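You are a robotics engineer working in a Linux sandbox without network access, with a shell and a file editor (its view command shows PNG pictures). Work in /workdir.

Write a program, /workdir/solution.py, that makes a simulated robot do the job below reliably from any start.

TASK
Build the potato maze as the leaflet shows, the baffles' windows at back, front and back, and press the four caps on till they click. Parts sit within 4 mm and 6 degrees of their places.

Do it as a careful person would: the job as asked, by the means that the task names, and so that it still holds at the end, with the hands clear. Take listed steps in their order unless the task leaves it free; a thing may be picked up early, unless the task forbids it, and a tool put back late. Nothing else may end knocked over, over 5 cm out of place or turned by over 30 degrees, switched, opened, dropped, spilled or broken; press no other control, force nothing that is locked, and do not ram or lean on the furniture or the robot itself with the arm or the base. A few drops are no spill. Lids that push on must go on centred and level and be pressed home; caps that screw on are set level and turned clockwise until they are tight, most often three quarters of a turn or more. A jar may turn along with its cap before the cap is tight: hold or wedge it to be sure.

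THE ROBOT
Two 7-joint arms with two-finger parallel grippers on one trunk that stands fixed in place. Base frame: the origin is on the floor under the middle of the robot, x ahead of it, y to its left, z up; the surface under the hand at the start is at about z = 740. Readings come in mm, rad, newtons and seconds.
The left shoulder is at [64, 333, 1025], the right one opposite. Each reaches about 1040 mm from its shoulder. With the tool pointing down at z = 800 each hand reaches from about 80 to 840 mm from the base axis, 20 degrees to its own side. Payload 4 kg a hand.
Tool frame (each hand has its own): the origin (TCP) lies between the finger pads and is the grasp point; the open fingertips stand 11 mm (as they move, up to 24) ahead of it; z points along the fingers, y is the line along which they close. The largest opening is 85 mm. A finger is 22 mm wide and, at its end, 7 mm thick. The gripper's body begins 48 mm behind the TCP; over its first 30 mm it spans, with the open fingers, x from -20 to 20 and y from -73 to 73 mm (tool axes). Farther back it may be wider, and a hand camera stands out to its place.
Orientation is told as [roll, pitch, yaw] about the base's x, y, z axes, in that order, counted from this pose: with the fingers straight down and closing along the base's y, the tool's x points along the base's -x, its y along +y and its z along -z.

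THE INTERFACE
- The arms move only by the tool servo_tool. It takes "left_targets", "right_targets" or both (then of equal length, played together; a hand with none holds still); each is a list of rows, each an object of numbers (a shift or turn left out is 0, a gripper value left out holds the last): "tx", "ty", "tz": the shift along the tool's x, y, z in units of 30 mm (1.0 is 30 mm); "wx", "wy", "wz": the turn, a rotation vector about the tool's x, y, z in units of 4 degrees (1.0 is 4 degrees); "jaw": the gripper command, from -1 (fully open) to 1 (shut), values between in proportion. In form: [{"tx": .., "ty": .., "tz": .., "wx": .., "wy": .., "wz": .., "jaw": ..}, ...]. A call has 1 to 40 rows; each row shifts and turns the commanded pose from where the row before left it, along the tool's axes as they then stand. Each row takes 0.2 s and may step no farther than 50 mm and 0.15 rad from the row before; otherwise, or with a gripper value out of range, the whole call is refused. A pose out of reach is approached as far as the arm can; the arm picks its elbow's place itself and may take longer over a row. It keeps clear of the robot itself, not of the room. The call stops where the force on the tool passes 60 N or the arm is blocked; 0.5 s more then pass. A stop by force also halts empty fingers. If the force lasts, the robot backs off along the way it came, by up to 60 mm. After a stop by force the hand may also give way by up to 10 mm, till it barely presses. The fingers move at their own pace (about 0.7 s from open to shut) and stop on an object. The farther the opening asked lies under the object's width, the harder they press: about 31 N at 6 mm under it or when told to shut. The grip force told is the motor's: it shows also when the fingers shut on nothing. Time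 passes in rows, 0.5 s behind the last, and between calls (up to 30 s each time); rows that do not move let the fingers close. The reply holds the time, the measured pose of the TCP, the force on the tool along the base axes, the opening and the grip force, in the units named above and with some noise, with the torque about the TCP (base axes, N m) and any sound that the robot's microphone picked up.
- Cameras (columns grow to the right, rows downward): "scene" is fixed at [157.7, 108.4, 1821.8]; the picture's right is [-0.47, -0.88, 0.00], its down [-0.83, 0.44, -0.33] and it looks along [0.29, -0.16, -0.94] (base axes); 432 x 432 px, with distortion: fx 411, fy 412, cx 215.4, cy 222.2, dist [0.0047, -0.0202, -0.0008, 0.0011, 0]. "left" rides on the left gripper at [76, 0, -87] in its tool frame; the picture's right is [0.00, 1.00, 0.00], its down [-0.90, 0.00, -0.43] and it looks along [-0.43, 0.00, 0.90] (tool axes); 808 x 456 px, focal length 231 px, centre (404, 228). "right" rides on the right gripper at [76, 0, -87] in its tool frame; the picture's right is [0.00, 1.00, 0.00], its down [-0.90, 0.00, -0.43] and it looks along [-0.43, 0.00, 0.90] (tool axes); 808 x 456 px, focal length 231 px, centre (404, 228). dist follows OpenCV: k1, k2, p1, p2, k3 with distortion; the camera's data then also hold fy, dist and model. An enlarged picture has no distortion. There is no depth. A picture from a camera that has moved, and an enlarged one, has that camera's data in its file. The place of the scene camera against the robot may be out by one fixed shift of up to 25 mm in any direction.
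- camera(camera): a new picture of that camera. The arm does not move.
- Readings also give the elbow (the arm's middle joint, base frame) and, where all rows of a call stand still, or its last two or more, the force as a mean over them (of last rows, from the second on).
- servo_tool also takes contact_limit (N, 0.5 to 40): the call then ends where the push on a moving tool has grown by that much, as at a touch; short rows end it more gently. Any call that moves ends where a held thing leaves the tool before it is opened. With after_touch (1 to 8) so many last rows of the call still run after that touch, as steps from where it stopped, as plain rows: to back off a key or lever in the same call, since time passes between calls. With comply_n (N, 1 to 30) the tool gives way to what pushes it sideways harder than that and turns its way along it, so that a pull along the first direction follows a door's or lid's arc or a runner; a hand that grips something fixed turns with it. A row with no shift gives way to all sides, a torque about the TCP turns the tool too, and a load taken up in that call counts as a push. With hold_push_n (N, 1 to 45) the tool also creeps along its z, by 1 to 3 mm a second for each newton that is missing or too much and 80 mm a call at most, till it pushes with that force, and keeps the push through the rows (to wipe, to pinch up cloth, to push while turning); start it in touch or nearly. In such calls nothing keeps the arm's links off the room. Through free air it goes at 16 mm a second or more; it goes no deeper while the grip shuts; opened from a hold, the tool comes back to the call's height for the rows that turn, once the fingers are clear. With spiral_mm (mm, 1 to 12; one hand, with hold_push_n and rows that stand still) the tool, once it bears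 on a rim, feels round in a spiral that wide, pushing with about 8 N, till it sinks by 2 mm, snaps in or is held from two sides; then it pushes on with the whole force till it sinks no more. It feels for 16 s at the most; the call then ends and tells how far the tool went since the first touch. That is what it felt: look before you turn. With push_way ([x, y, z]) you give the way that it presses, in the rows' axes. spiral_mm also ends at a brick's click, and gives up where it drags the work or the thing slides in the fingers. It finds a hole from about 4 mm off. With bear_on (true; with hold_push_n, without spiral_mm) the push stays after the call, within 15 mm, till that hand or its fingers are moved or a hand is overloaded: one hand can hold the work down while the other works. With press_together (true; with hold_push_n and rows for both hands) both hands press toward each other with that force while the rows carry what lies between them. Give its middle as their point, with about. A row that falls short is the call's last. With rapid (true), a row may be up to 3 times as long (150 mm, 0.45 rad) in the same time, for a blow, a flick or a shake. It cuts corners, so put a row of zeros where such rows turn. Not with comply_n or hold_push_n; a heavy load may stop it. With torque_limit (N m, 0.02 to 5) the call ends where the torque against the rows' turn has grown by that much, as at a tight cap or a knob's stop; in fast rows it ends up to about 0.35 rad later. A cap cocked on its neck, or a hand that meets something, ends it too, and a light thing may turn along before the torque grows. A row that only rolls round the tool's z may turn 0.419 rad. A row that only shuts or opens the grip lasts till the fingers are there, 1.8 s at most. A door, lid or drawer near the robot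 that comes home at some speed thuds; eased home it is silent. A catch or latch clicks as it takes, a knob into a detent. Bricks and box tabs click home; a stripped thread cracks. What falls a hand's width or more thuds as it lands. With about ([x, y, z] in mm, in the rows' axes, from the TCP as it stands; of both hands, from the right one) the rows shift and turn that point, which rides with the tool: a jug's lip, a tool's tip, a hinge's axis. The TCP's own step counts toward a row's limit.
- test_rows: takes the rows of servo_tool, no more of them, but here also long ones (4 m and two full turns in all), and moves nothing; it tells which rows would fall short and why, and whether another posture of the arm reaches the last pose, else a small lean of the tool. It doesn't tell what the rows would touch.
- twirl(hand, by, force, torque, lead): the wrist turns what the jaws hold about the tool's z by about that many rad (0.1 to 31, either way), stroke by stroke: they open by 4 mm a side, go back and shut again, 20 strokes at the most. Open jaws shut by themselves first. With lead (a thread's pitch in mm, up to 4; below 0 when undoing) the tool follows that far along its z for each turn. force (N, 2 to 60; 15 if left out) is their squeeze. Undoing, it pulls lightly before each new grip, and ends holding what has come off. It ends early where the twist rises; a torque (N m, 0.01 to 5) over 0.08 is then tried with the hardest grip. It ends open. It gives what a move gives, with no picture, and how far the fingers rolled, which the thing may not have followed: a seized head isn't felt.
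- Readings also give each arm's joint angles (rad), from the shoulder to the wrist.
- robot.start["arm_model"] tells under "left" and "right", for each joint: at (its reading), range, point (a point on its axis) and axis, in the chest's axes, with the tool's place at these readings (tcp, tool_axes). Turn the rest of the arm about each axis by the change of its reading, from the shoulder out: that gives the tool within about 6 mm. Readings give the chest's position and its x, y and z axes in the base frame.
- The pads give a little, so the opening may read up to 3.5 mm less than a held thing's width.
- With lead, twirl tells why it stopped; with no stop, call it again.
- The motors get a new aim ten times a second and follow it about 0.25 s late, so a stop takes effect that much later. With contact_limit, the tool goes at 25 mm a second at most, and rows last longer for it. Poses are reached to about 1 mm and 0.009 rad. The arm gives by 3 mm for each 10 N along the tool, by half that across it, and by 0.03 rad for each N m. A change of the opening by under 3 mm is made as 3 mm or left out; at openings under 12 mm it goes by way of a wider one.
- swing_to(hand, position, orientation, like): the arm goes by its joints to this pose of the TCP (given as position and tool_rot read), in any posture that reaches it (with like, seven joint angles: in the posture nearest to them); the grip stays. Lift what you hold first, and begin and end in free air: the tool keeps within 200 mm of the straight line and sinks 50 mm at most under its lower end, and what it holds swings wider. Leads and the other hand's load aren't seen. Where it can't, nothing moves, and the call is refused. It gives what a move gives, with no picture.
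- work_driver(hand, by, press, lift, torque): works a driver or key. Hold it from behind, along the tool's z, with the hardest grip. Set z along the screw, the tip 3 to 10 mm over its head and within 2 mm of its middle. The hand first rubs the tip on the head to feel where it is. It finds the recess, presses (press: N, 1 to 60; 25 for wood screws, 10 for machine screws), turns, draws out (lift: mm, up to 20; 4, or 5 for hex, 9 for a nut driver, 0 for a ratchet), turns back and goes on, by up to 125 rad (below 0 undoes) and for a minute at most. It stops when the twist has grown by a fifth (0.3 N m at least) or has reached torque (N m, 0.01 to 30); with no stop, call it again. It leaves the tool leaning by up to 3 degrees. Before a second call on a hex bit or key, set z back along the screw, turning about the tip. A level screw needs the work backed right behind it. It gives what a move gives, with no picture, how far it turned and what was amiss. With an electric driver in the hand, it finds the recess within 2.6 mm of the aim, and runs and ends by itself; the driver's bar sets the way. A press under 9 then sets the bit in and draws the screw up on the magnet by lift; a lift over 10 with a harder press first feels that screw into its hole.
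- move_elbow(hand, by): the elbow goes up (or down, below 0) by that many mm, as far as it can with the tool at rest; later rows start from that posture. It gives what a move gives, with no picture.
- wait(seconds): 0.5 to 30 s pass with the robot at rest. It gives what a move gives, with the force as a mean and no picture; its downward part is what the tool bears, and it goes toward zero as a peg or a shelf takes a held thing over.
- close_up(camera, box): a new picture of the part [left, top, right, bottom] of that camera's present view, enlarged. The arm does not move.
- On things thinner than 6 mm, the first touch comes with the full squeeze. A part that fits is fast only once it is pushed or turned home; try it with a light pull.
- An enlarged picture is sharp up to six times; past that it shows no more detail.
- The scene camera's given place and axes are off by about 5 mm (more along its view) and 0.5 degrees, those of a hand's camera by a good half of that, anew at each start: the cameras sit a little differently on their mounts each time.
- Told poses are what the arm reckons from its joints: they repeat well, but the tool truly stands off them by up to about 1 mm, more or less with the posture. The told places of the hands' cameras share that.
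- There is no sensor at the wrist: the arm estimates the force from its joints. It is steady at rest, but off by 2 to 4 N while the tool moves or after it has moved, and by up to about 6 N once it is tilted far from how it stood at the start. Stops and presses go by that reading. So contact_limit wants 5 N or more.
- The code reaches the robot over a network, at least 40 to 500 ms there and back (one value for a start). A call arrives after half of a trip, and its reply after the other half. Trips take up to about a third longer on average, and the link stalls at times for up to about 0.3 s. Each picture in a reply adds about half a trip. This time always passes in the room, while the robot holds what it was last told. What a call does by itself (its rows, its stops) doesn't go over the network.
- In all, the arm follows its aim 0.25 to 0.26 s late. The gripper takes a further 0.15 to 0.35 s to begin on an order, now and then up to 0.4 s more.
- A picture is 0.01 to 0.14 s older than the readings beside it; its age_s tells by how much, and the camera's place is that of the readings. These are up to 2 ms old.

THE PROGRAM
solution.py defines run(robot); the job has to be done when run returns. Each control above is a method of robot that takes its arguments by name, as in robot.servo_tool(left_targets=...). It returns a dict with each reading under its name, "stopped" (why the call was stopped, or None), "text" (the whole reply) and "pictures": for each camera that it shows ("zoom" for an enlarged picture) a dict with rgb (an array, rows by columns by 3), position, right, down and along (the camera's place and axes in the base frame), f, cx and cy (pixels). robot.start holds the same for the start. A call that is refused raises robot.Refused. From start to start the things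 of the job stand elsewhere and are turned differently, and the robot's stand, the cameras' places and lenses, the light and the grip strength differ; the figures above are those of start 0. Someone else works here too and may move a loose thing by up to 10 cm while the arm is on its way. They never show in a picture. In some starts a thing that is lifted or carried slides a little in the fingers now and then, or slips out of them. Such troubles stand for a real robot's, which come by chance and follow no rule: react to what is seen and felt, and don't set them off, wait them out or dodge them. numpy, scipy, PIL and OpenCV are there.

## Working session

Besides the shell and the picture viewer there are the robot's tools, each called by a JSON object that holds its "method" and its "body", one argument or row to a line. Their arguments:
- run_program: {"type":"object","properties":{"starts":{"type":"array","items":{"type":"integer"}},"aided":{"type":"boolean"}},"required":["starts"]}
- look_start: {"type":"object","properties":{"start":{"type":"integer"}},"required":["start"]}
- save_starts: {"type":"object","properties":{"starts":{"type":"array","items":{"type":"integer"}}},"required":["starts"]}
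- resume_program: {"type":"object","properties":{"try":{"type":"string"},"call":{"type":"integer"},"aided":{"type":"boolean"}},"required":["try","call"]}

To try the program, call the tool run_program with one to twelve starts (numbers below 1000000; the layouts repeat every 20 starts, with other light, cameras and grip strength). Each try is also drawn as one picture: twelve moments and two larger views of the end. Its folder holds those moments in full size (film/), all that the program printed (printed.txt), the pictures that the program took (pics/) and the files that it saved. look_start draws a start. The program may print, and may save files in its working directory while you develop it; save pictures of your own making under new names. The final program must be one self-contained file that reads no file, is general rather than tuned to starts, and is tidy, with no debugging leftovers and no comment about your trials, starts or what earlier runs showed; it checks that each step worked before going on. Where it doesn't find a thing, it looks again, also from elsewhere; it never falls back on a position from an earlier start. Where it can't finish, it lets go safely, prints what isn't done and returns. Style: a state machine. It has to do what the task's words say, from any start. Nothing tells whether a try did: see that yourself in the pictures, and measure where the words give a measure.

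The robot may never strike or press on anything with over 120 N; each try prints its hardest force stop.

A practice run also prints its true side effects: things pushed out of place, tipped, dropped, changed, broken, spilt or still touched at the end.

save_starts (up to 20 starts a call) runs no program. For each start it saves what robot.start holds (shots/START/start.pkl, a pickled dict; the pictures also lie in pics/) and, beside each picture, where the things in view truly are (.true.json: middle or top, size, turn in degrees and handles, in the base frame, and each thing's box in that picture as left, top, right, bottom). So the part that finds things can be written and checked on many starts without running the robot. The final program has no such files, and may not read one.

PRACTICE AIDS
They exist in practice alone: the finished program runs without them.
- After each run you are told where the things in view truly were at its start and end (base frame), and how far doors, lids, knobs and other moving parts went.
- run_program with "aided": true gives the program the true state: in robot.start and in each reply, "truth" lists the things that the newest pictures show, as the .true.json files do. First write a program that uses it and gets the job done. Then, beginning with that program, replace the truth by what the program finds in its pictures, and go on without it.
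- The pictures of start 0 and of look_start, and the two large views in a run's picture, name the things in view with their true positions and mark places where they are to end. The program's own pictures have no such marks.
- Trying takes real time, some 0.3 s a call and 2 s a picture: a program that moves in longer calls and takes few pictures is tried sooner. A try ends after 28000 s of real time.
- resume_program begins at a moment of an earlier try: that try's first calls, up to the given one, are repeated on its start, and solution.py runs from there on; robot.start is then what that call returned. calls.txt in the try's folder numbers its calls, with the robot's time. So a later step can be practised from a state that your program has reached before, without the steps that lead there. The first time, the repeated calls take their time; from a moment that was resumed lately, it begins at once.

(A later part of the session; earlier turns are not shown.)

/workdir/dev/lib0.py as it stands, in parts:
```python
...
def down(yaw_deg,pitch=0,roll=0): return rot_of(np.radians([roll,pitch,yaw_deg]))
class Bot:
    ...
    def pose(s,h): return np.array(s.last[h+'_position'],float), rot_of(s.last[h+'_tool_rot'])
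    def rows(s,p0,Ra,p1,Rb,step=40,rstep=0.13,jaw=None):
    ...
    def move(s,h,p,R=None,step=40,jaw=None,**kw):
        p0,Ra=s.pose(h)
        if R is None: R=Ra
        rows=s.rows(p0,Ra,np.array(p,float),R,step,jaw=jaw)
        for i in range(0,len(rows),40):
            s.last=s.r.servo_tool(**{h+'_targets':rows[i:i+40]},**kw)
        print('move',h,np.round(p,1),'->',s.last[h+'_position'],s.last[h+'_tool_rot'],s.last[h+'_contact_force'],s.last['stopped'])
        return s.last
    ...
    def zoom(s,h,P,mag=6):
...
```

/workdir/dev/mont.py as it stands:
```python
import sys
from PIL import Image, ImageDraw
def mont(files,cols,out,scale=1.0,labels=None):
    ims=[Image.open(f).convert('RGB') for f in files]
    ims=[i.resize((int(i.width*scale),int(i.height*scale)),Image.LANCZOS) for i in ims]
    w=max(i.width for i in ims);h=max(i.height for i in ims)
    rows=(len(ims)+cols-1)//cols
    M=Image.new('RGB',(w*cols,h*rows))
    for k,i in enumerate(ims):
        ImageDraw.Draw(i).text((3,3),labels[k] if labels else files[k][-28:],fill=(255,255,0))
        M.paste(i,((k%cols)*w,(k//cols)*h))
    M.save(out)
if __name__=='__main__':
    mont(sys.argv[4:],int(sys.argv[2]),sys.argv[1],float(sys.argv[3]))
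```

View /workdir/v/a.png

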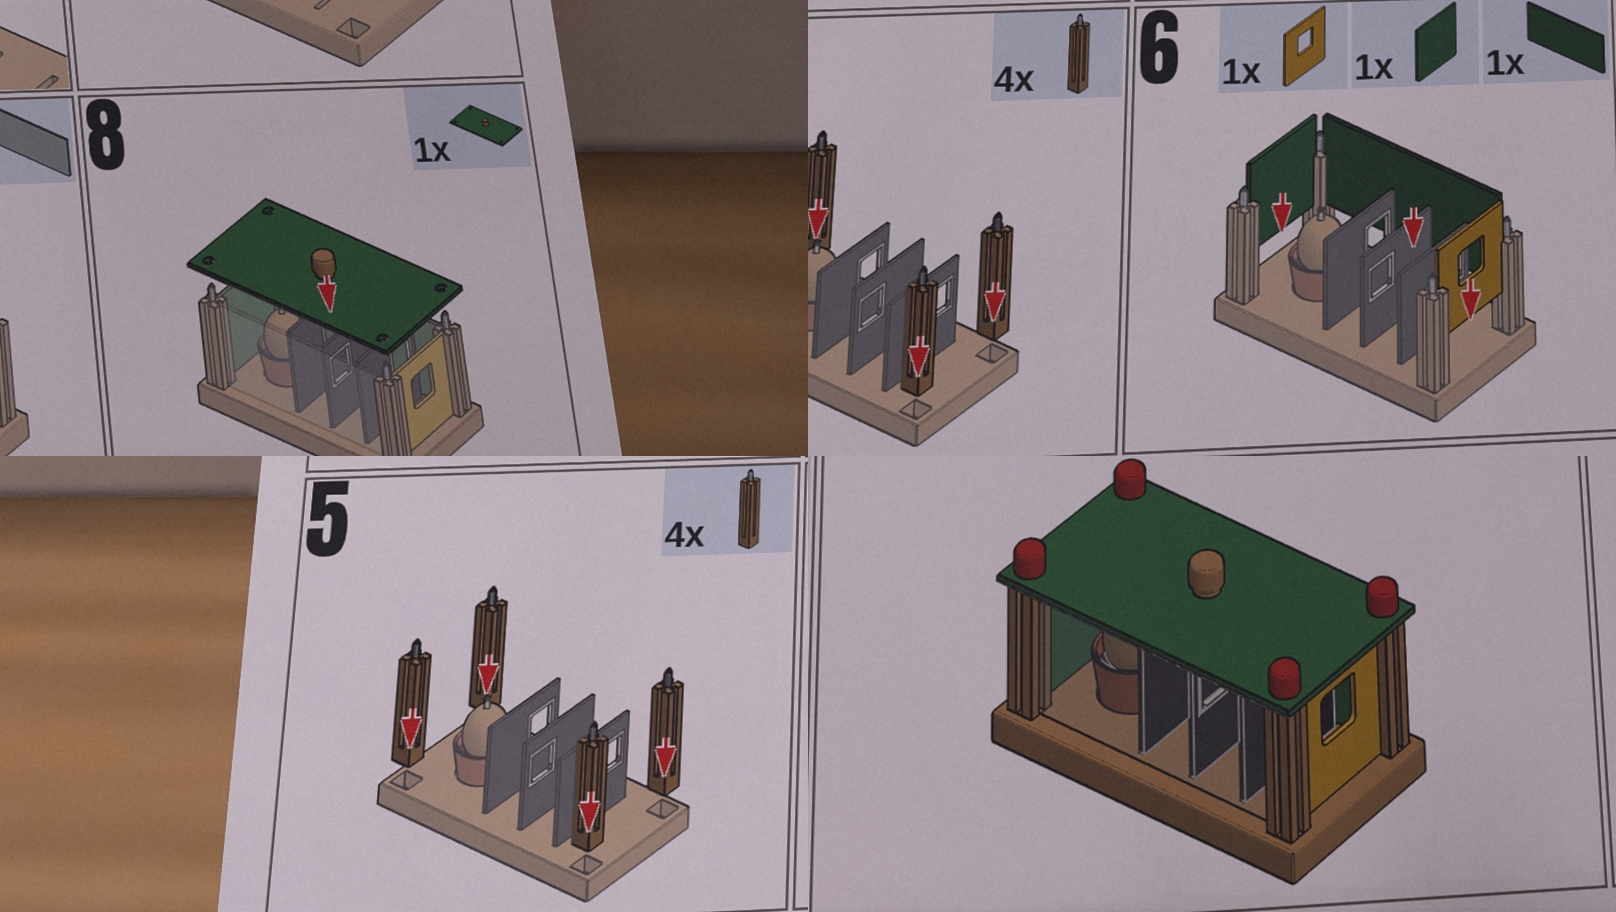

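View /workdir/v/b.png

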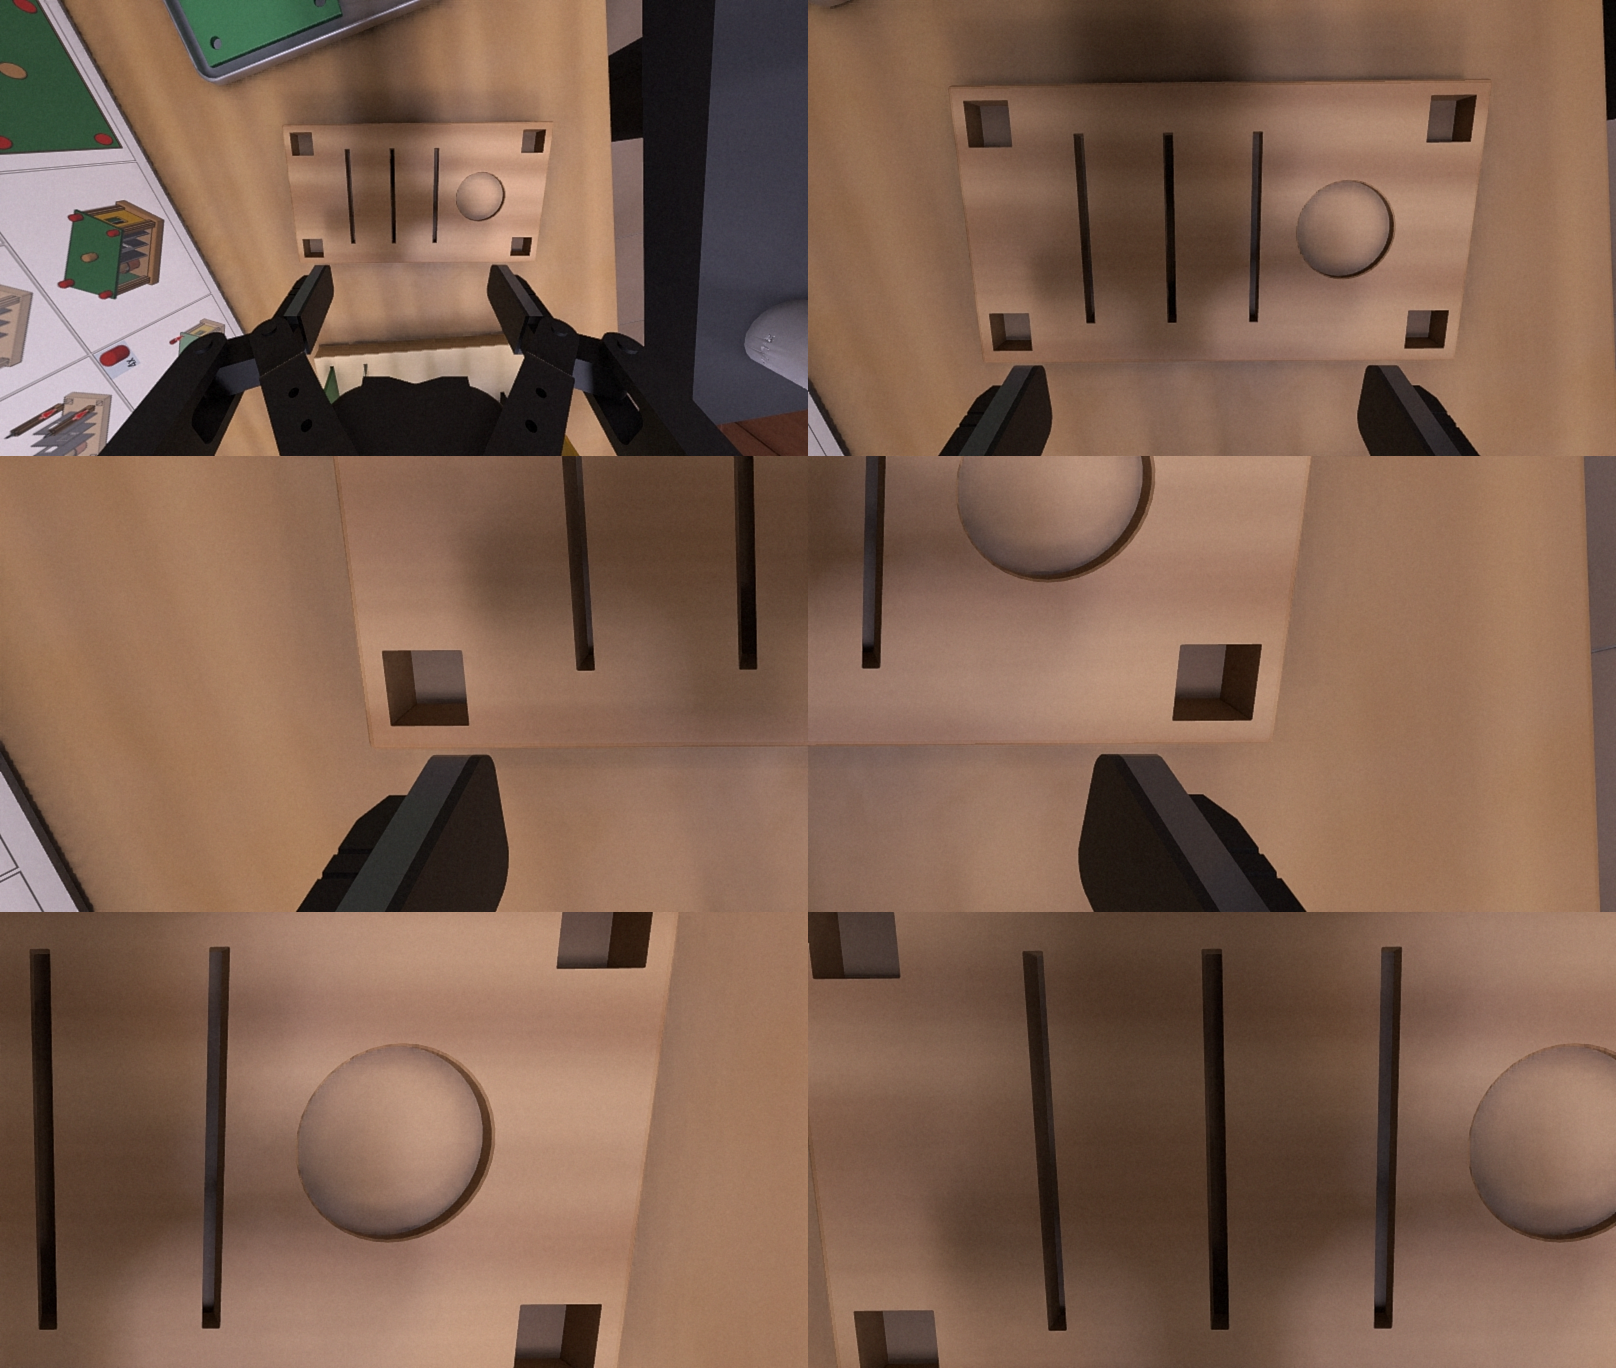

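View /workdir/v/c.png

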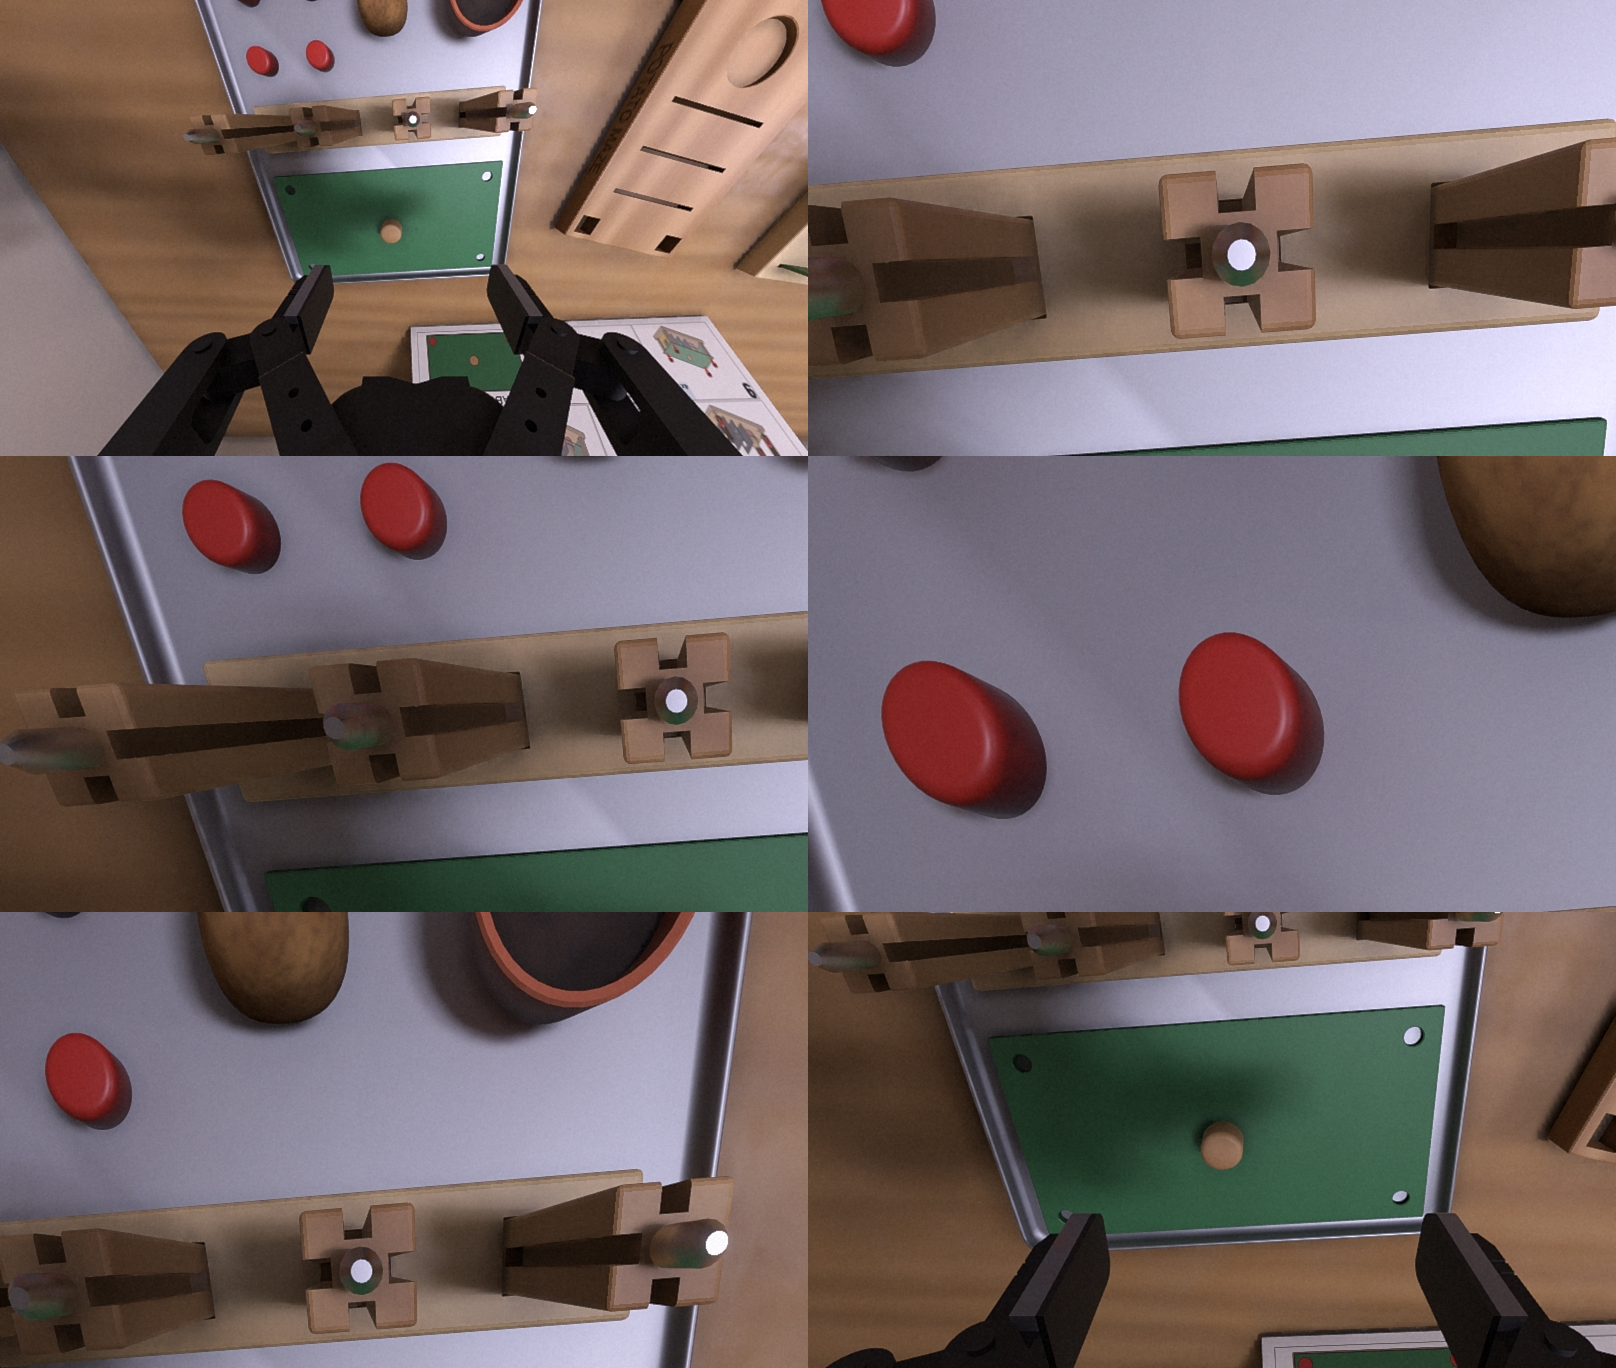

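```bash
cd /workdir; cat > dev/vis.py <<'E'
import numpy as np, cv2, json, pickle, glob
def load(path):
    d=json.load(open(path.replace('.png','.json')))
    d['rgb']=cv2.imread(path)[:,:,::-1].copy(); return d
def proj(pic,P):
    P=np.asarray(P,float)-pic['position']
    z=P@np.array(pic['along'])
    return np.stack([pic['cx']+pic['f']*(P@np.array(pic['right']))/z, pic['cy']+pic['f']*(P@np.array(pic['down']))/z],-1)
def back(pic,uv,z):
    uv=np.asarray(uv,float)
    d=np.array(pic['along'])+((uv[...,0:1]-pic['cx'])/pic['f'])*np.array(pic['right'])+((uv[...,1:2]-pic['cy'])/pic['f'])*np.array(pic['down'])
    return pic['position']+d*((z-pic['position'][2])/d[...,2:3])
def ortho(pic,o,ex,ey,xr,yr,s):
    X,Y=np.meshgrid(np.arange(xr[0],xr[1],s),np.arange(yr[1],yr[0],-s))
    P=np.array(o)+X[...,None]*np.array(ex)+Y[...,None]*np.array(ey)
    uv=proj(pic,P).astype(np.float32)
    return cv2.remap(pic['rgb'],uv[...,0]-0.5,uv[...,1]-0.5,cv2.INTER_CUBIC)
def grid(im,xr,yr,s,g=10):
    im=im.copy()
    for x in range(int(np.ceil(xr[0]/g))*g,int(xr[1]),g):
        u=int(round((x-xr[0])/s)); cv2.line(im,(u,0),(u,8),(255,255,0),1); cv2.putText(im,str(x),(u-10,20),0,0.35,(255,255,0),1)
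        for y in range(int(np.ceil(yr[0]/g))*g,int(yr[1]),g):
            v=int(round((yr[1]-y)/s)); cv2.circle(im,(u,v),1,(0,255,255),-1)
    for y in range(int(np.ceil(yr[0]/g))*g,int(yr[1]),g):
        v=int(round((yr[1]-y)/s)); cv2.putText(im,str(y),(2,v+4),0,0.35,(255,255,0),1)
    return im
def save(p,im): cv2.imwrite(p,np.ascontiguousarray(im[:,:,::-1]))
def truth(s):
    T={}
    for c in ['scene','left','right']:
        for t in json.load(open(f'/workdir/shots/{s%20}/pics/000_{c}.true.json'))['things']:
            T[(t['name'],tuple(t['centre']))]=t
    return list(T.values())
E
python3 - <<'E'
import sys; sys.path.insert(0,'dev')
from vis import *
a=np.radians(-14);ex=np.array([np.cos(a),np.sin(a),0]);ey=np.array([-np.sin(a),np.cos(a),0])
p=load('runs/005_start7/pics/013_zoom.png')
xr,yr,s=(-130,130),(-75,75),0.2
save('v/a.png',grid(ortho(p,[454,59,764],ex,ey,xr,yr,s),xr,yr,s))
SL=np.array([62,332]);SR=np.array([62,-332])
for s in range(20):
    d=pickle.load(open(f'shots/{s}/start.pkl','rb'))
    T=truth(s); g=lambda n:[t for t in T if t['name']==n]
    b=g('maze base')[0]; a=np.radians(b['yaw']); M=np.array([[np.cos(a),-np.sin(a)],[np.sin(a),np.cos(a)]])
    S=np.array([b['centre'][:2]+M@[u,v] for u in(-107,107) for v in(-52,52)])
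    D=lambda P,sh:np.sort(np.round(np.linalg.norm(np.array(P)[:,:2]-sh,axis=1)).astype(int))
    C=lambda n:[t['centre'] for t in g(n)]
    print(s,'sockR',D(S,SR),'sockL',D(S,SL)[[0,-1]],'cR',D([b['centre']],SR),'postL',D(C('corner post'),SL),'lidL',D(C('maze lid'),SL),'lidR',D(C('maze lid'),SR),'potL',D(C('clay pot'),SL),'longL',D(C('long wall'),SL),[ (round(d['pictures'][h]['f']),d['pictures'][h]['rgb'].shape[1],'dist' in d['pictures'][h]) for h in ('left','right')])
E
```

```text
0 sockR [338 383 545 574] sockL [437 621] cR [456] postL [749 791 836 881] lidL [881] lidR [501] potL [699] longL [523] [(231, 808, False), (231, 808, False)]
1 sockR [585 677 719 795] sockL [513 697] cR [688] postL [719 765 812 860] lidL [849] lidR [590] potL [676] longL [641] [(231, 808, False), (231, 808, False)]
2 sockR [488 556 592 648] sockL [410 628] cR [561] postL [638 680 724 770] lidL [770] lidR [468] potL [587] longL [519] [(231, 808, False), (231, 808, False)]
3 sockR [442 525 545 614] sockL [390 627] cR [522] postL [714 761 808 857] lidL [842] lidR [550] potL [672] longL [600] [(231, 808, False), (231, 808, False)]
4 sockR [528 596 711 763] sockL [406 642] cR [645] postL [649 695 741 790] lidL [777] lidR [568] potL [605] longL [584] [(231, 808, False), (231, 808, False)]
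5 sockR [401 406 614 618] sockL [423 530] cR [507] postL [656 698 743 788] lidL [789] lidR [465] potL [605] longL [508] [(231, 808, False), (231, 808, False)]
6 sockR [431 507 534 597] sockL [366 598] cR [507] postL [692 741 792 842] lidL [813] lidR [505] potL [660] longL [564] [(231, 808, False), (231, 808, False)]
7 sockR [459 556 577 657] sockL [359 596] cR [554] postL [611 657 704 752] lidL [742] lidR [502] potL [568] longL [550] [(231, 808, False), (231, 808, False)]
8 sockR [471 556 629 695] sockL [396 634] cR [581] postL [683 725 768 812] lidL [817] lidR [589] potL [630] longL [636] [(231, 808, False), (231, 808, False)]
9 sockR [538 627 683 754] sockL [321 525] cR [644] postL [526 573 620 669] lidL [656] lidR [496] potL [485] longL [499] [(231, 808, False), (231, 808, False)]
10 sockR [450 549 562 644] sockL [357 590] cR [542] postL [602 651 700 750] lidL [727] lidR [425] potL [567] longL [471] [(231, 808, False), (231, 808, False)]
11 sockR [472 517 576 614] sockL [443 681] cR [534] postL [796 840 885 930] lidL [928] lidR [575] potL [747] longL [615] [(231, 808, False), (231, 808, False)]
12 sockR [476 573 597 677] sockL [381 605] cR [573] postL [683 730 777 825] lidL [811] lidR [525] potL [641] longL [605] [(231, 808, False), (231, 808, False)]
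13 sockR [472 536 662 709] sockL [320 540] cR [591] postL [685 729 774 820] lidL [817] lidR [511] potL [636] longL [551] [(231, 808, False), (231, 808, False)]
14 sockR [629 708 793 857] sockL [391 626] cR [742] postL [627 658 691 728] lidL [763] lidR [658] potL [559] longL [655] [(231, 808, False), (231, 808, False)]
15 sockR [499 543 603 640] sockL [388 626] cR [561] postL [669 712 757 802] lidL [802] lidR [501] potL [619] longL [543] [(231, 808, False), (231, 808, False)]
16 sockR [522 580 626 675] sockL [449 684] cR [592] postL [709 755 801 848] lidL [841] lidR [558] potL [663] longL [614] [(231, 808, False), (231, 808, False)]
17 sockR [532 545 746 755] sockL [461 617] cR [642] postL [640 679 721 763] lidL [775] lidR [550] potL [583] longL [602] [(231, 808, False), (231, 808, False)]
18 sockR [489 538 691 727] sockL [340 485] cR [608] postL [562 611 662 713] lidL [684] lidR [441] potL [531] longL [520] [(231, 808, False), (231, 808, False)]
19 sockR [456 552 579 657] sockL [441 675] cR [553] postL [742 785 830 877] lidL [873] lidR [530] potL [693] longL [603] [(231, 808, False), (231, 808, False)]
```

View /workdir/v/a.png

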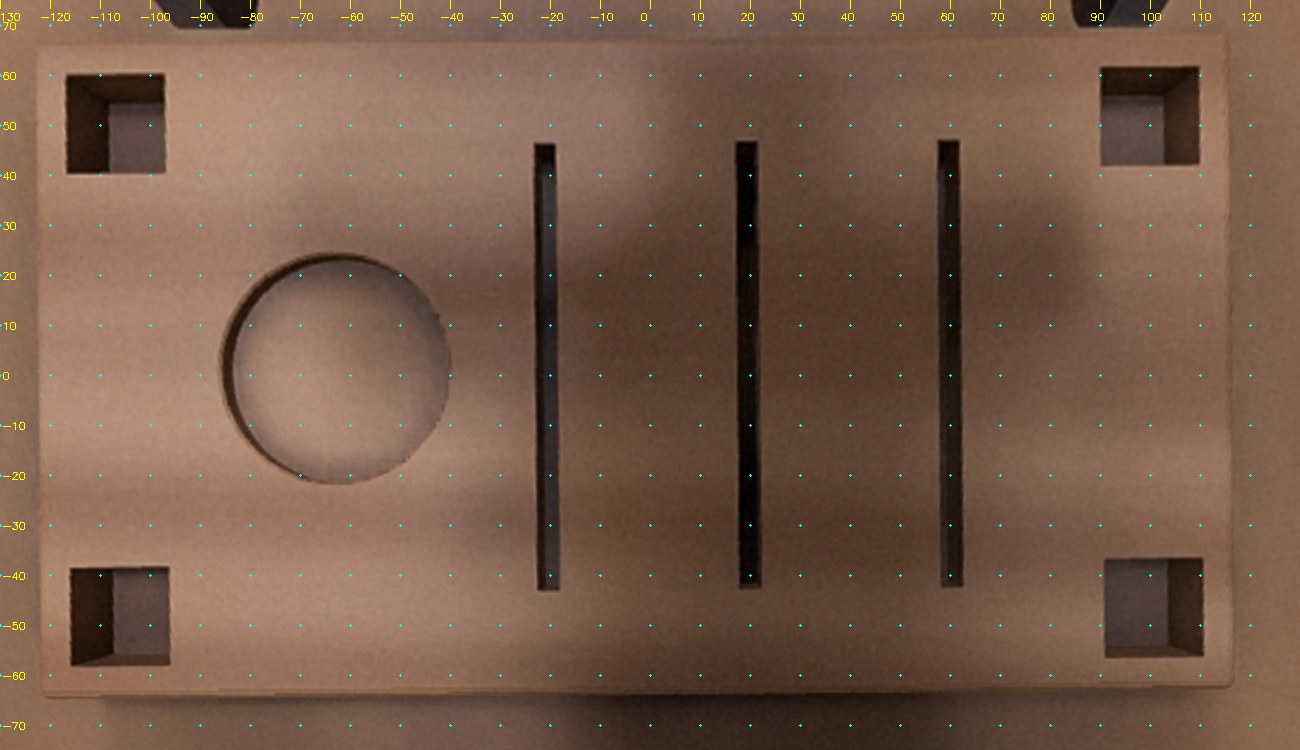

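```bash
cd /workdir
cat dev/lib0.py > solution.py; cat >> solution.py <<'E'
def run(robot):
    b=Bot(robot)
    a=np.radians(-14);ex=np.array([np.cos(a),np.sin(a),0]);ey=np.array([-np.sin(a),np.cos(a),0]);c=np.array([454,59,764.])
    b.move('right',[450,-380,1030])
    for yaw,z,pitch in ((0,900,0),(-90,900,0),(-180,900,0),(-90,830,0),(-90,1000,0),(-90,900,20)):
        b.move('left',[454,59,z],down(yaw,pitch))
        print(b.last['left_joint angles'])
        b.zoom('left',c,1.6 if z<950 else 2.4)
    b.move('left',[454,59,900],down(-90))
    for k in range(3):
        b.last=robot.wait(seconds=0.5); print('wait',b.last['left_position'],b.last['left_tool_rot'],b.last['left_contact_force'])
    for k in range(3):
        b.last=robot.servo_tool(left_targets=[dict(tx=0)]); print('zero',b.last['left_position'],b.last['left_tool_rot'],b.last['left_contact_force'])
    for d in [.3]*6+[-.3]*6:
        b.last=robot.servo_tool(left_targets=[dict(tx=d/30)]); print(d,b.last['left_position'],b.last['left_tool_rot'],b.last['left_contact_force'])
    for d in [.002]*4+[-.002]*4:
        b.last=robot.servo_tool(left_targets=[dict(wz=d/0.0698)]); print(d,b.last['left_position'],b.last['left_tool_rot'],b.last['left_contact_force'])
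    for k in range(5):
        b.move('left',[460,65,890],down(-90))
    b.move('left',[440,350,960],down(-9))
    robot.camera(camera='left')
    b.zoom('left',[420,358,820],3)
    b.zoom('left',[572,332,820],2)
    b.move('left',[400,350,930],down(-99))
    robot.camera(camera='left')
    b.zoom('left',[414,358,820],2.5)
    b.zoom('left',[572,332,820],2)
E
```

```text
(no output)
```

{"method": "run_program", "body": {
  "starts": [7]
}}

```text
start 7: the program ran to its end; ended at 54 s after 53 calls; force stops 0; side effects: none; picture: runs/006_start7/film.png
truly, at the start (base frame, mm): maze base middle [454.0, 59.0, 752.0], turned -14.0 degrees; window wall middle [375.0, 364.0, 791.0], turned -99.0 degrees; black baffle middle [414.0, 358.0, 798.0], turned -99.0 degrees; black baffle middle [454.0, 352.0, 798.0], turned -99.0 degrees; black baffle middle [493.0, 345.0, 798.0], turned -99.0 degrees; short wall middle [533.0, 339.0, 791.0], turned -99.0 degrees; clear pane middle [572.0, 332.0, 791.0], turned -99.0 degrees; long wall middle [612.0, 326.0, 791.0], turned -99.0 degrees; corner post middle [437.0, -151.0, 811.0], turned -86.0 degrees; corner post middle [441.0, -205.0, 811.0], turned -86.0 degrees; corner post middle [444.0, -259.0, 811.0], turned -86.0 degrees; corner post middle [448.0, -313.0, 811.0], turned -86.0 degrees; clay pot middle [357.0, -153.0, 762.0], turned -86.0 degrees; seed potato middle [362.0, -225.0, 772.0], turned -86.0 degrees; maze lid middle [552.0, -225.0, 757.0], turned -86.0 degrees; post cap middle [393.0, -280.0, 752.0], turned 94.0 degrees
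truly, at the end (base frame, mm): maze base middle [454.0, 59.0, 752.0], turned -14.0 degrees; window wall middle [375.0, 364.0, 791.0], turned -99.0 degrees; black baffle middle [414.0, 358.0, 798.0], turned -99.0 degrees; black baffle middle [454.0, 352.0, 798.0], turned -99.0 degrees; black baffle middle [493.0, 345.0, 798.0], turned -99.0 degrees; short wall middle [533.0, 339.0, 791.0], turned -99.0 degrees; clear pane middle [572.0, 332.0, 791.0], turned -99.0 degrees; long wall middle [612.0, 326.0, 791.0], turned -99.0 degrees; corner post middle [437.0, -151.0, 811.0], turned -86.0 degrees; corner post middle [441.0, -205.0, 811.0], turned -86.0 degrees; corner post middle [444.0, -259.0, 811.0], turned -86.0 degrees; corner post middle [448.0, -313.0, 811.0], turned -86.0 degrees; clay pot middle [357.0, -153.0, 762.0], turned -86.0 degrees; seed potato middle [362.0, -225.0, 772.0], turned -86.0 degrees; maze lid middle [552.0, -225.0, 757.0], turned -86.0 degrees; post cap middle [393.0, -280.0, 752.0], turned 94.0 degrees
.9, 900.1] [0.0, 0.0, -1.567] [-0.5, -0.1, 0.4]
wait [453.8, 58.9, 900.1] [0.0, 0.0, -1.567] [-0.5, -0.1, 0.4]
zero [453.8, 58.9, 900.1] [0.0, 0.0, -1.567] [-0.5, -0.1, 0.4]
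zero [453.8, 58.9, 900.1] [0.0, 0.0, -1.567] [-0.5, -0.2, 0.5]
zero [453.8, 58.9, 900.1] [0.0, 0.0, -1.567] [-0.6, -0.2, 0.5]
0.3 [453.8, 58.9, 900.1] [0.0, 0.0, -1.567] [-0.4, 0.0, 0.5]
0.3 [454.0, 59.9, 900.4] [0.0, 0.0, -1.567] [-0.4, -0.4, 0.2]
0.3 [454.0, 59.8, 900.3] [0.0, 0.0, -1.567] [-0.3, -0.4, 0.2]
0.3 [454.0, 59.8, 900.3] [0.0, 0.0, -1.567] [-0.3, -0.4, 0.3]
0.3 [453.9, 60.1, 900.3] [0.0, 0.0, -1.567] [-0.4, -1.0, 0.1]
0.3 [454.1, 60.7, 900.1] [0.0, 0.0, -1.567] [0.6, -1.1, -0.2]
-0.3 [454.1, 60.7, 900.0] [0.0, 0.0, -1.567] [0.6, -1.1, -0.3]
-0.3 [453.8, 59.7, 900.3] [0.0, 0.0, -1.567] [0.2, -0.8, -0.4]
-0.3 [453.9, 59.8, 900.5] [0.0, 0.0, -1.567] [0.2, -0.8, -0.3]
-0.3 [453.9, 59.8, 900.4] [0.0, 0.0, -1.567] [0.0, -0.8, -0.4]
-0.3 [453.9, 59.8, 900.5] [0.0, 0.0, -1.567] [0.1, -0.8, -0.2]
-0.3 [453.7, 58.7, 900.3] [0.0, 0.0, -1.567] [0.3, 0.0, -0.3]
0.002 [453.6, 58.8, 900.3] [0.0, 0.0, -1.569] [0.4, -0.5, -0.1]
0.002 [453.8, 58.8, 900.4] [0.0, 0.0, -1.567] [0.5, -0.6, -0.1]
0.002 [453.7, 58.8, 900.3] [0.0, 0.0, -1.576] [0.3, -0.7, 0.0]
0.002 [453.8, 58.8, 900.6] [0.0, 0.0, -1.576] [-0.2, -0.7, 0.2]
-0.002 [453.8, 58.9, 900.3] [0.0, 0.0, -1.576] [-0.2, -0.6, 0.2]
-0.002 [453.7, 58.8, 900.2] [0.0, 0.0, -1.576] [0.0, -0.7, 0.7]
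-0.002 [453.7, 58.9, 900.3] [0.0, 0.0, -1.567] [-0.2, -1.3, 1.3]
-0.002 [453.8, 59.0, 900.7] [0.002, 0.0, -1.567] [-0.5, -0.7, 0.8]
move left [460  65 890] -> [459.1, 66.3, 889.9] [-0.009, -0.002, -1.559] [-0.9, -1.3, -0.5] None
move left [460  65 890] -> [459.1, 66.3, 889.4] [-0.009, 0.0, -1.559] [-1.0, -1.6, -0.2] None
move left [460  65 890] -> [459.3, 66.5, 890.7] [0.002, 0.0, -1.568] [-1.2, -1.3, -0.5] None
move left [460  65 890] -> [459.2, 66.6, 889.7] [0.0, 0.0, -1.568] [-2.0, -1.1, 0.5] None
move left [460  65 890] -> [459.1, 66.6, 889.8] [0.0, 0.0, -1.568] [-1.9, -1.1, 0.4] None
move left [440 350 960] -> [437.7, 349.8, 961.5] [0.005, -0.002, -0.15] [-0.6, -2.3, -0.1] None
zoom [420, 358, 820] ['3.00 times; it has an f, cx and cy of its own']
zoom [572, 332, 820] ['2.00 times; it has an f, cx and cy of its own']
move left [400 350 930] -> [410.8, 348.0, 938.6] [0.002, 0.0, -1.288] [1.4, -1.5, 0.0] None
zoom [414, 358, 820] ['2.50 times; it has an f, cx and cy of its own']
zoom [572, 332, 820] ['2.00 times; it has an f, cx and cy of its own']
```

```bash
cd /workdir; head -22 runs/006_start7/printed.txt | cut -c1-200; ls runs/006_start7/pics/*.png | xargs -n1 basename | tr '\n' ' '; python3 dev/mont.py v/a.png 2 1 $(ls runs/006_start7/pics/*.png | tail -6)
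```

```text
move right [ 450 -380 1030] -> [450.3, -380.1, 1030.4] [0.004, -0.003, 0.0] [-0.3, 0.2, -0.9] None
move left [454  59 900] -> [453.8, 58.3, 899.0] [0.002, 0.0, 0.0] [0.1, -0.9, 0.0] None
[0.026, 0.782, -1.012, 1.595, 0.707, 1.171, 1.943]
zoom [454.  59. 764.] ['1.60 times; it has an f, cx and cy of its own']
move left [454  59 900] -> [454.0, 59.8, 900.7] [0.002, -0.003, -1.569] [0.9, -0.9, 1.0] None
[0.002, 1.466, -2.004, 1.6, 1.445, 1.993, 3.06]
zoom [454.  59. 764.] ['1.60 times; it has an f, cx and cy of its own']
move left [454  59 900] -> [453.3, 59.4, 900.4] [0.002, -0.004, -1.578] [0.6, 0.8, -1.0] None
[0.023, 1.503, -2.054, 1.602, 1.48, 2.047, 3.054]
zoom [454.  59. 764.] ['1.60 times; it has an f, cx and cy of its own']
move left [454  59 830] -> [454.1, 58.7, 830.1] [0.004, -0.002, -1.578] [0.2, -2.0, 1.9] None
[-0.028, 1.553, -1.883, 1.676, 1.522, 1.878, 3.061]
zoom [454.  59. 764.] ['1.60 times; it has an f, cx and cy of its own']
move left [ 454   59 1000] -> [451.8, 59.0, 943.6] [0.003, -0.002, -1.564] [1.4, -2.1, -1.2] None
[0.024, 1.398, -2.051, 1.538, 1.396, 2.049, 3.058]
zoom [454.  59. 764.] ['2.40 times; it has an f, cx and cy of its own']
move left [454  59 900] -> [451.3, 58.9, 934.7] [0.004, 0.066, -1.562] [0.8, -1.4, 0.4] None
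[0.052, 1.377, -1.979, 1.51, 1.384, 2.051, 3.061]
zoom [454.  59. 764.] ['1.60 times; it has an f, cx and cy of its own']
move left [454  59 900] -> [453.9, 58.7, 900.1] [0.002, 0.0, -1.569] [0.0, -0.2, -0.3] None
wait [453.9, 58.9, 900.1] [0.0, 0.0, -1.567] [-0.5, -0.1, 0.4]
wait [453.8, 58.9, 900.1] [0.0, 0.0, -1.567] [-0.5, -0.1, 0.4]
000_left.png 000_right.png 000_scene.png 003_zoom.png 006_zoom.png 008_zoom.png 010_zoom.png 012_zoom.png 015_zoom.png 055_left.png 056_zoom.png 057_zoom.png 059_left.png 060_zoom.png 061_zoom.png 
```

View /workdir/v/a.png

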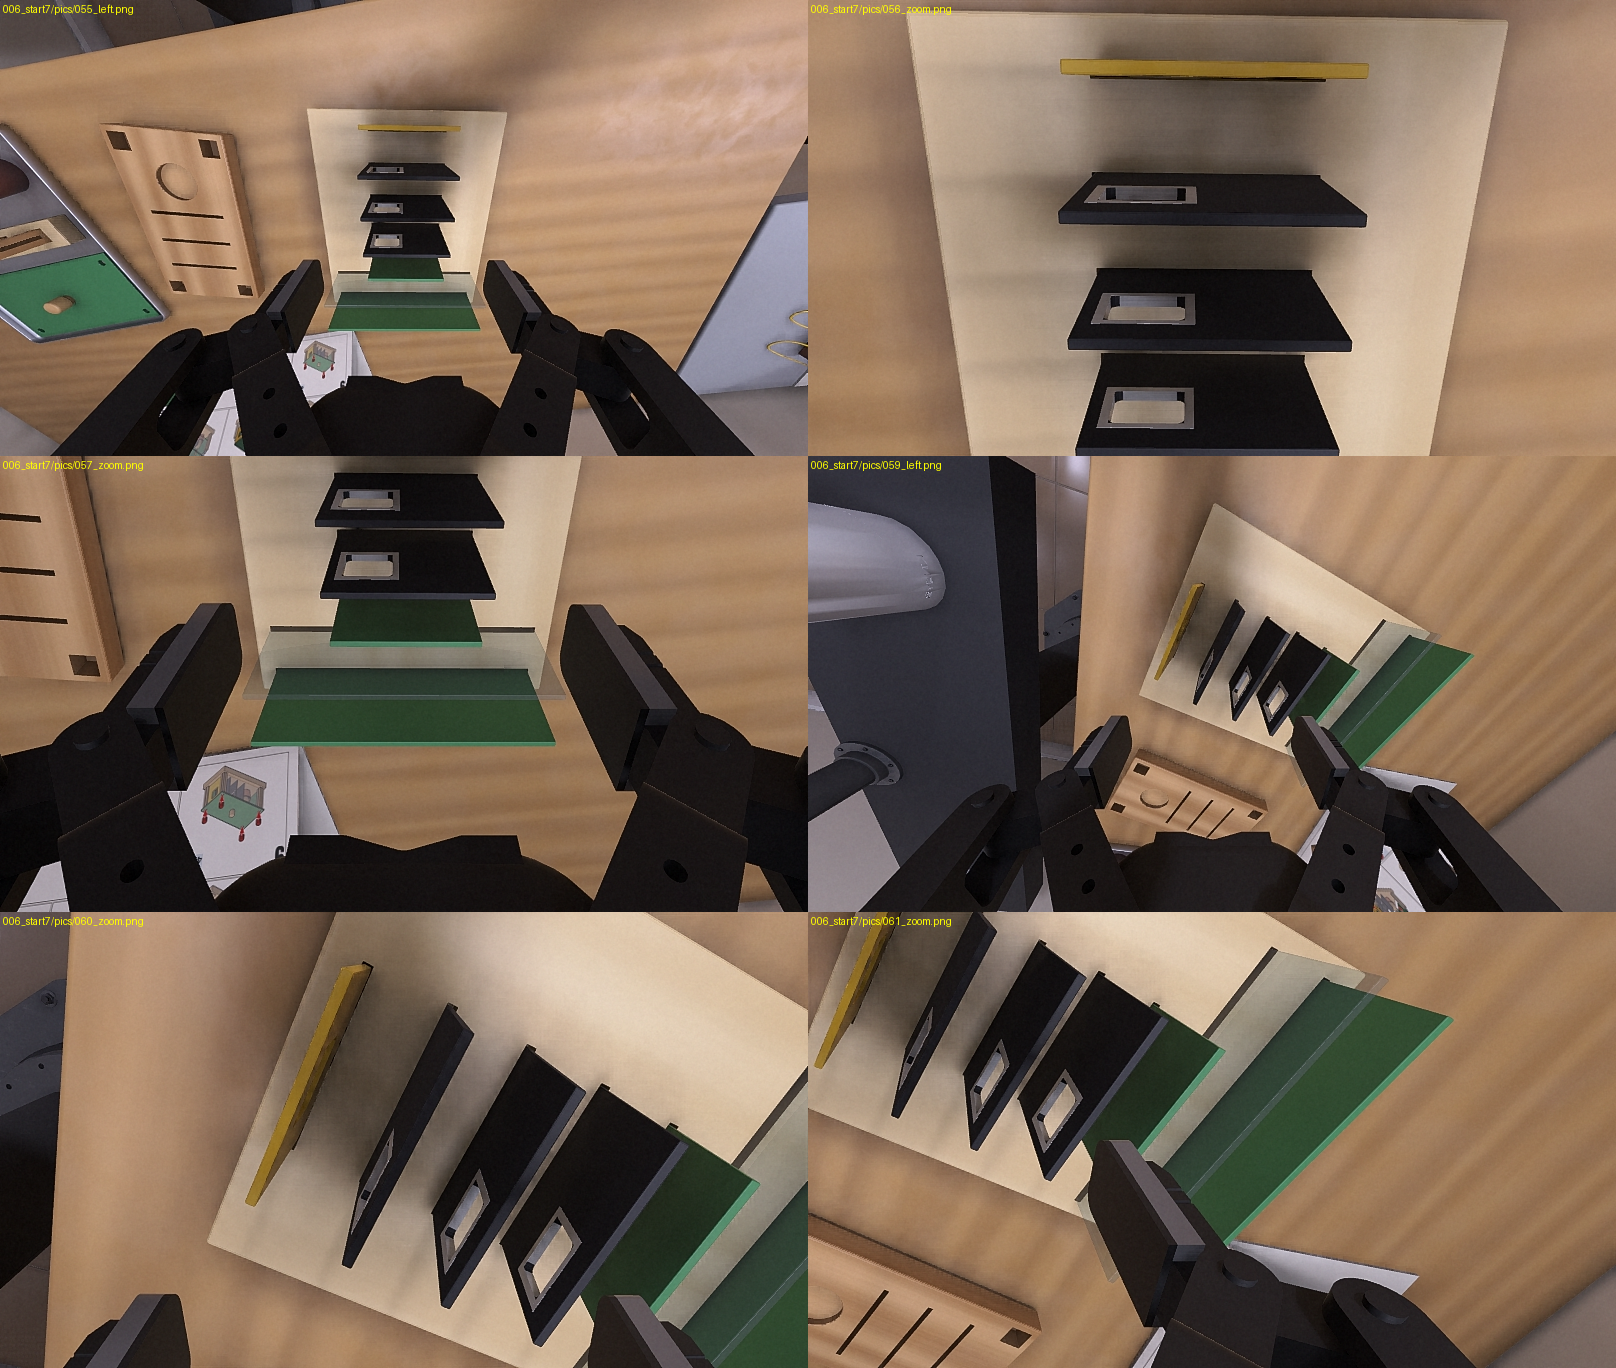

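```bash
cd /workdir; cat dev/lib0.py > solution.py; cat >> solution.py <<'E'
def run(robot):
    b=Bot(robot)
    c=np.array([454,59,764.])
    b.move('right',[450,-380,1030])
    h='left'
    cp,cR=b.pose(h)
    def go(p,R,tag='',step=40):
        nonlocal cp,cR
        p=np.array(p,float)
        b.last=robot.servo_tool(**{h+'_targets':b.rows(cp,cR,p,R,step)})
        cp,cR=p,R
        mp,mR=b.pose(h)
        print(tag,np.round(mp-p,1),np.round(Rot.from_matrix(mR@R.T).as_rotvec()*1000,0),b.last[h+'_contact_force'],b.last[h+'_joint angles'])
    for yaw,z,pitch in ((0,900,0),(90,900,0),(180,900,0),(270,900,0),(180,900,20),(90,1000,0),(90,830,0)):
        go([454,59,z],down(yaw,pitch),f'{yaw} {z} {pitch}')
        b.zoom('left',c,1.6 if z<950 else 2.4)
    rng=np.random.default_rng(0)
    for sc in (20,5,1):
        for k in range(6):
            go(np.array([454,59,880])+rng.normal(0,sc,3),down(90+rng.normal(0,sc/3)),f'sc{sc}')
    for k in range(5):
        go([454,59,880-5*k],down(90),'down',2)
    go([480,330,1030],down(45))
    h='right'; cp,cR=b.pose(h)
    go([454,-100,1000],down(90))
    for yaw,z,pitch in ((90,900,0),(180,900,0),(270,900,0),(360,900,0),(270,900,20),(180,1000,0),(180,830,0)):
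        go([454,59,z],down(yaw,pitch),f'{yaw} {z} {pitch}')
        b.zoom('right',c,1.6 if z<950 else 2.4)
    print(robot.test_rows(right_targets=[dict(tx=10.0),dict(wz=60.)])['text'])
E
```

```text
(no output)
```

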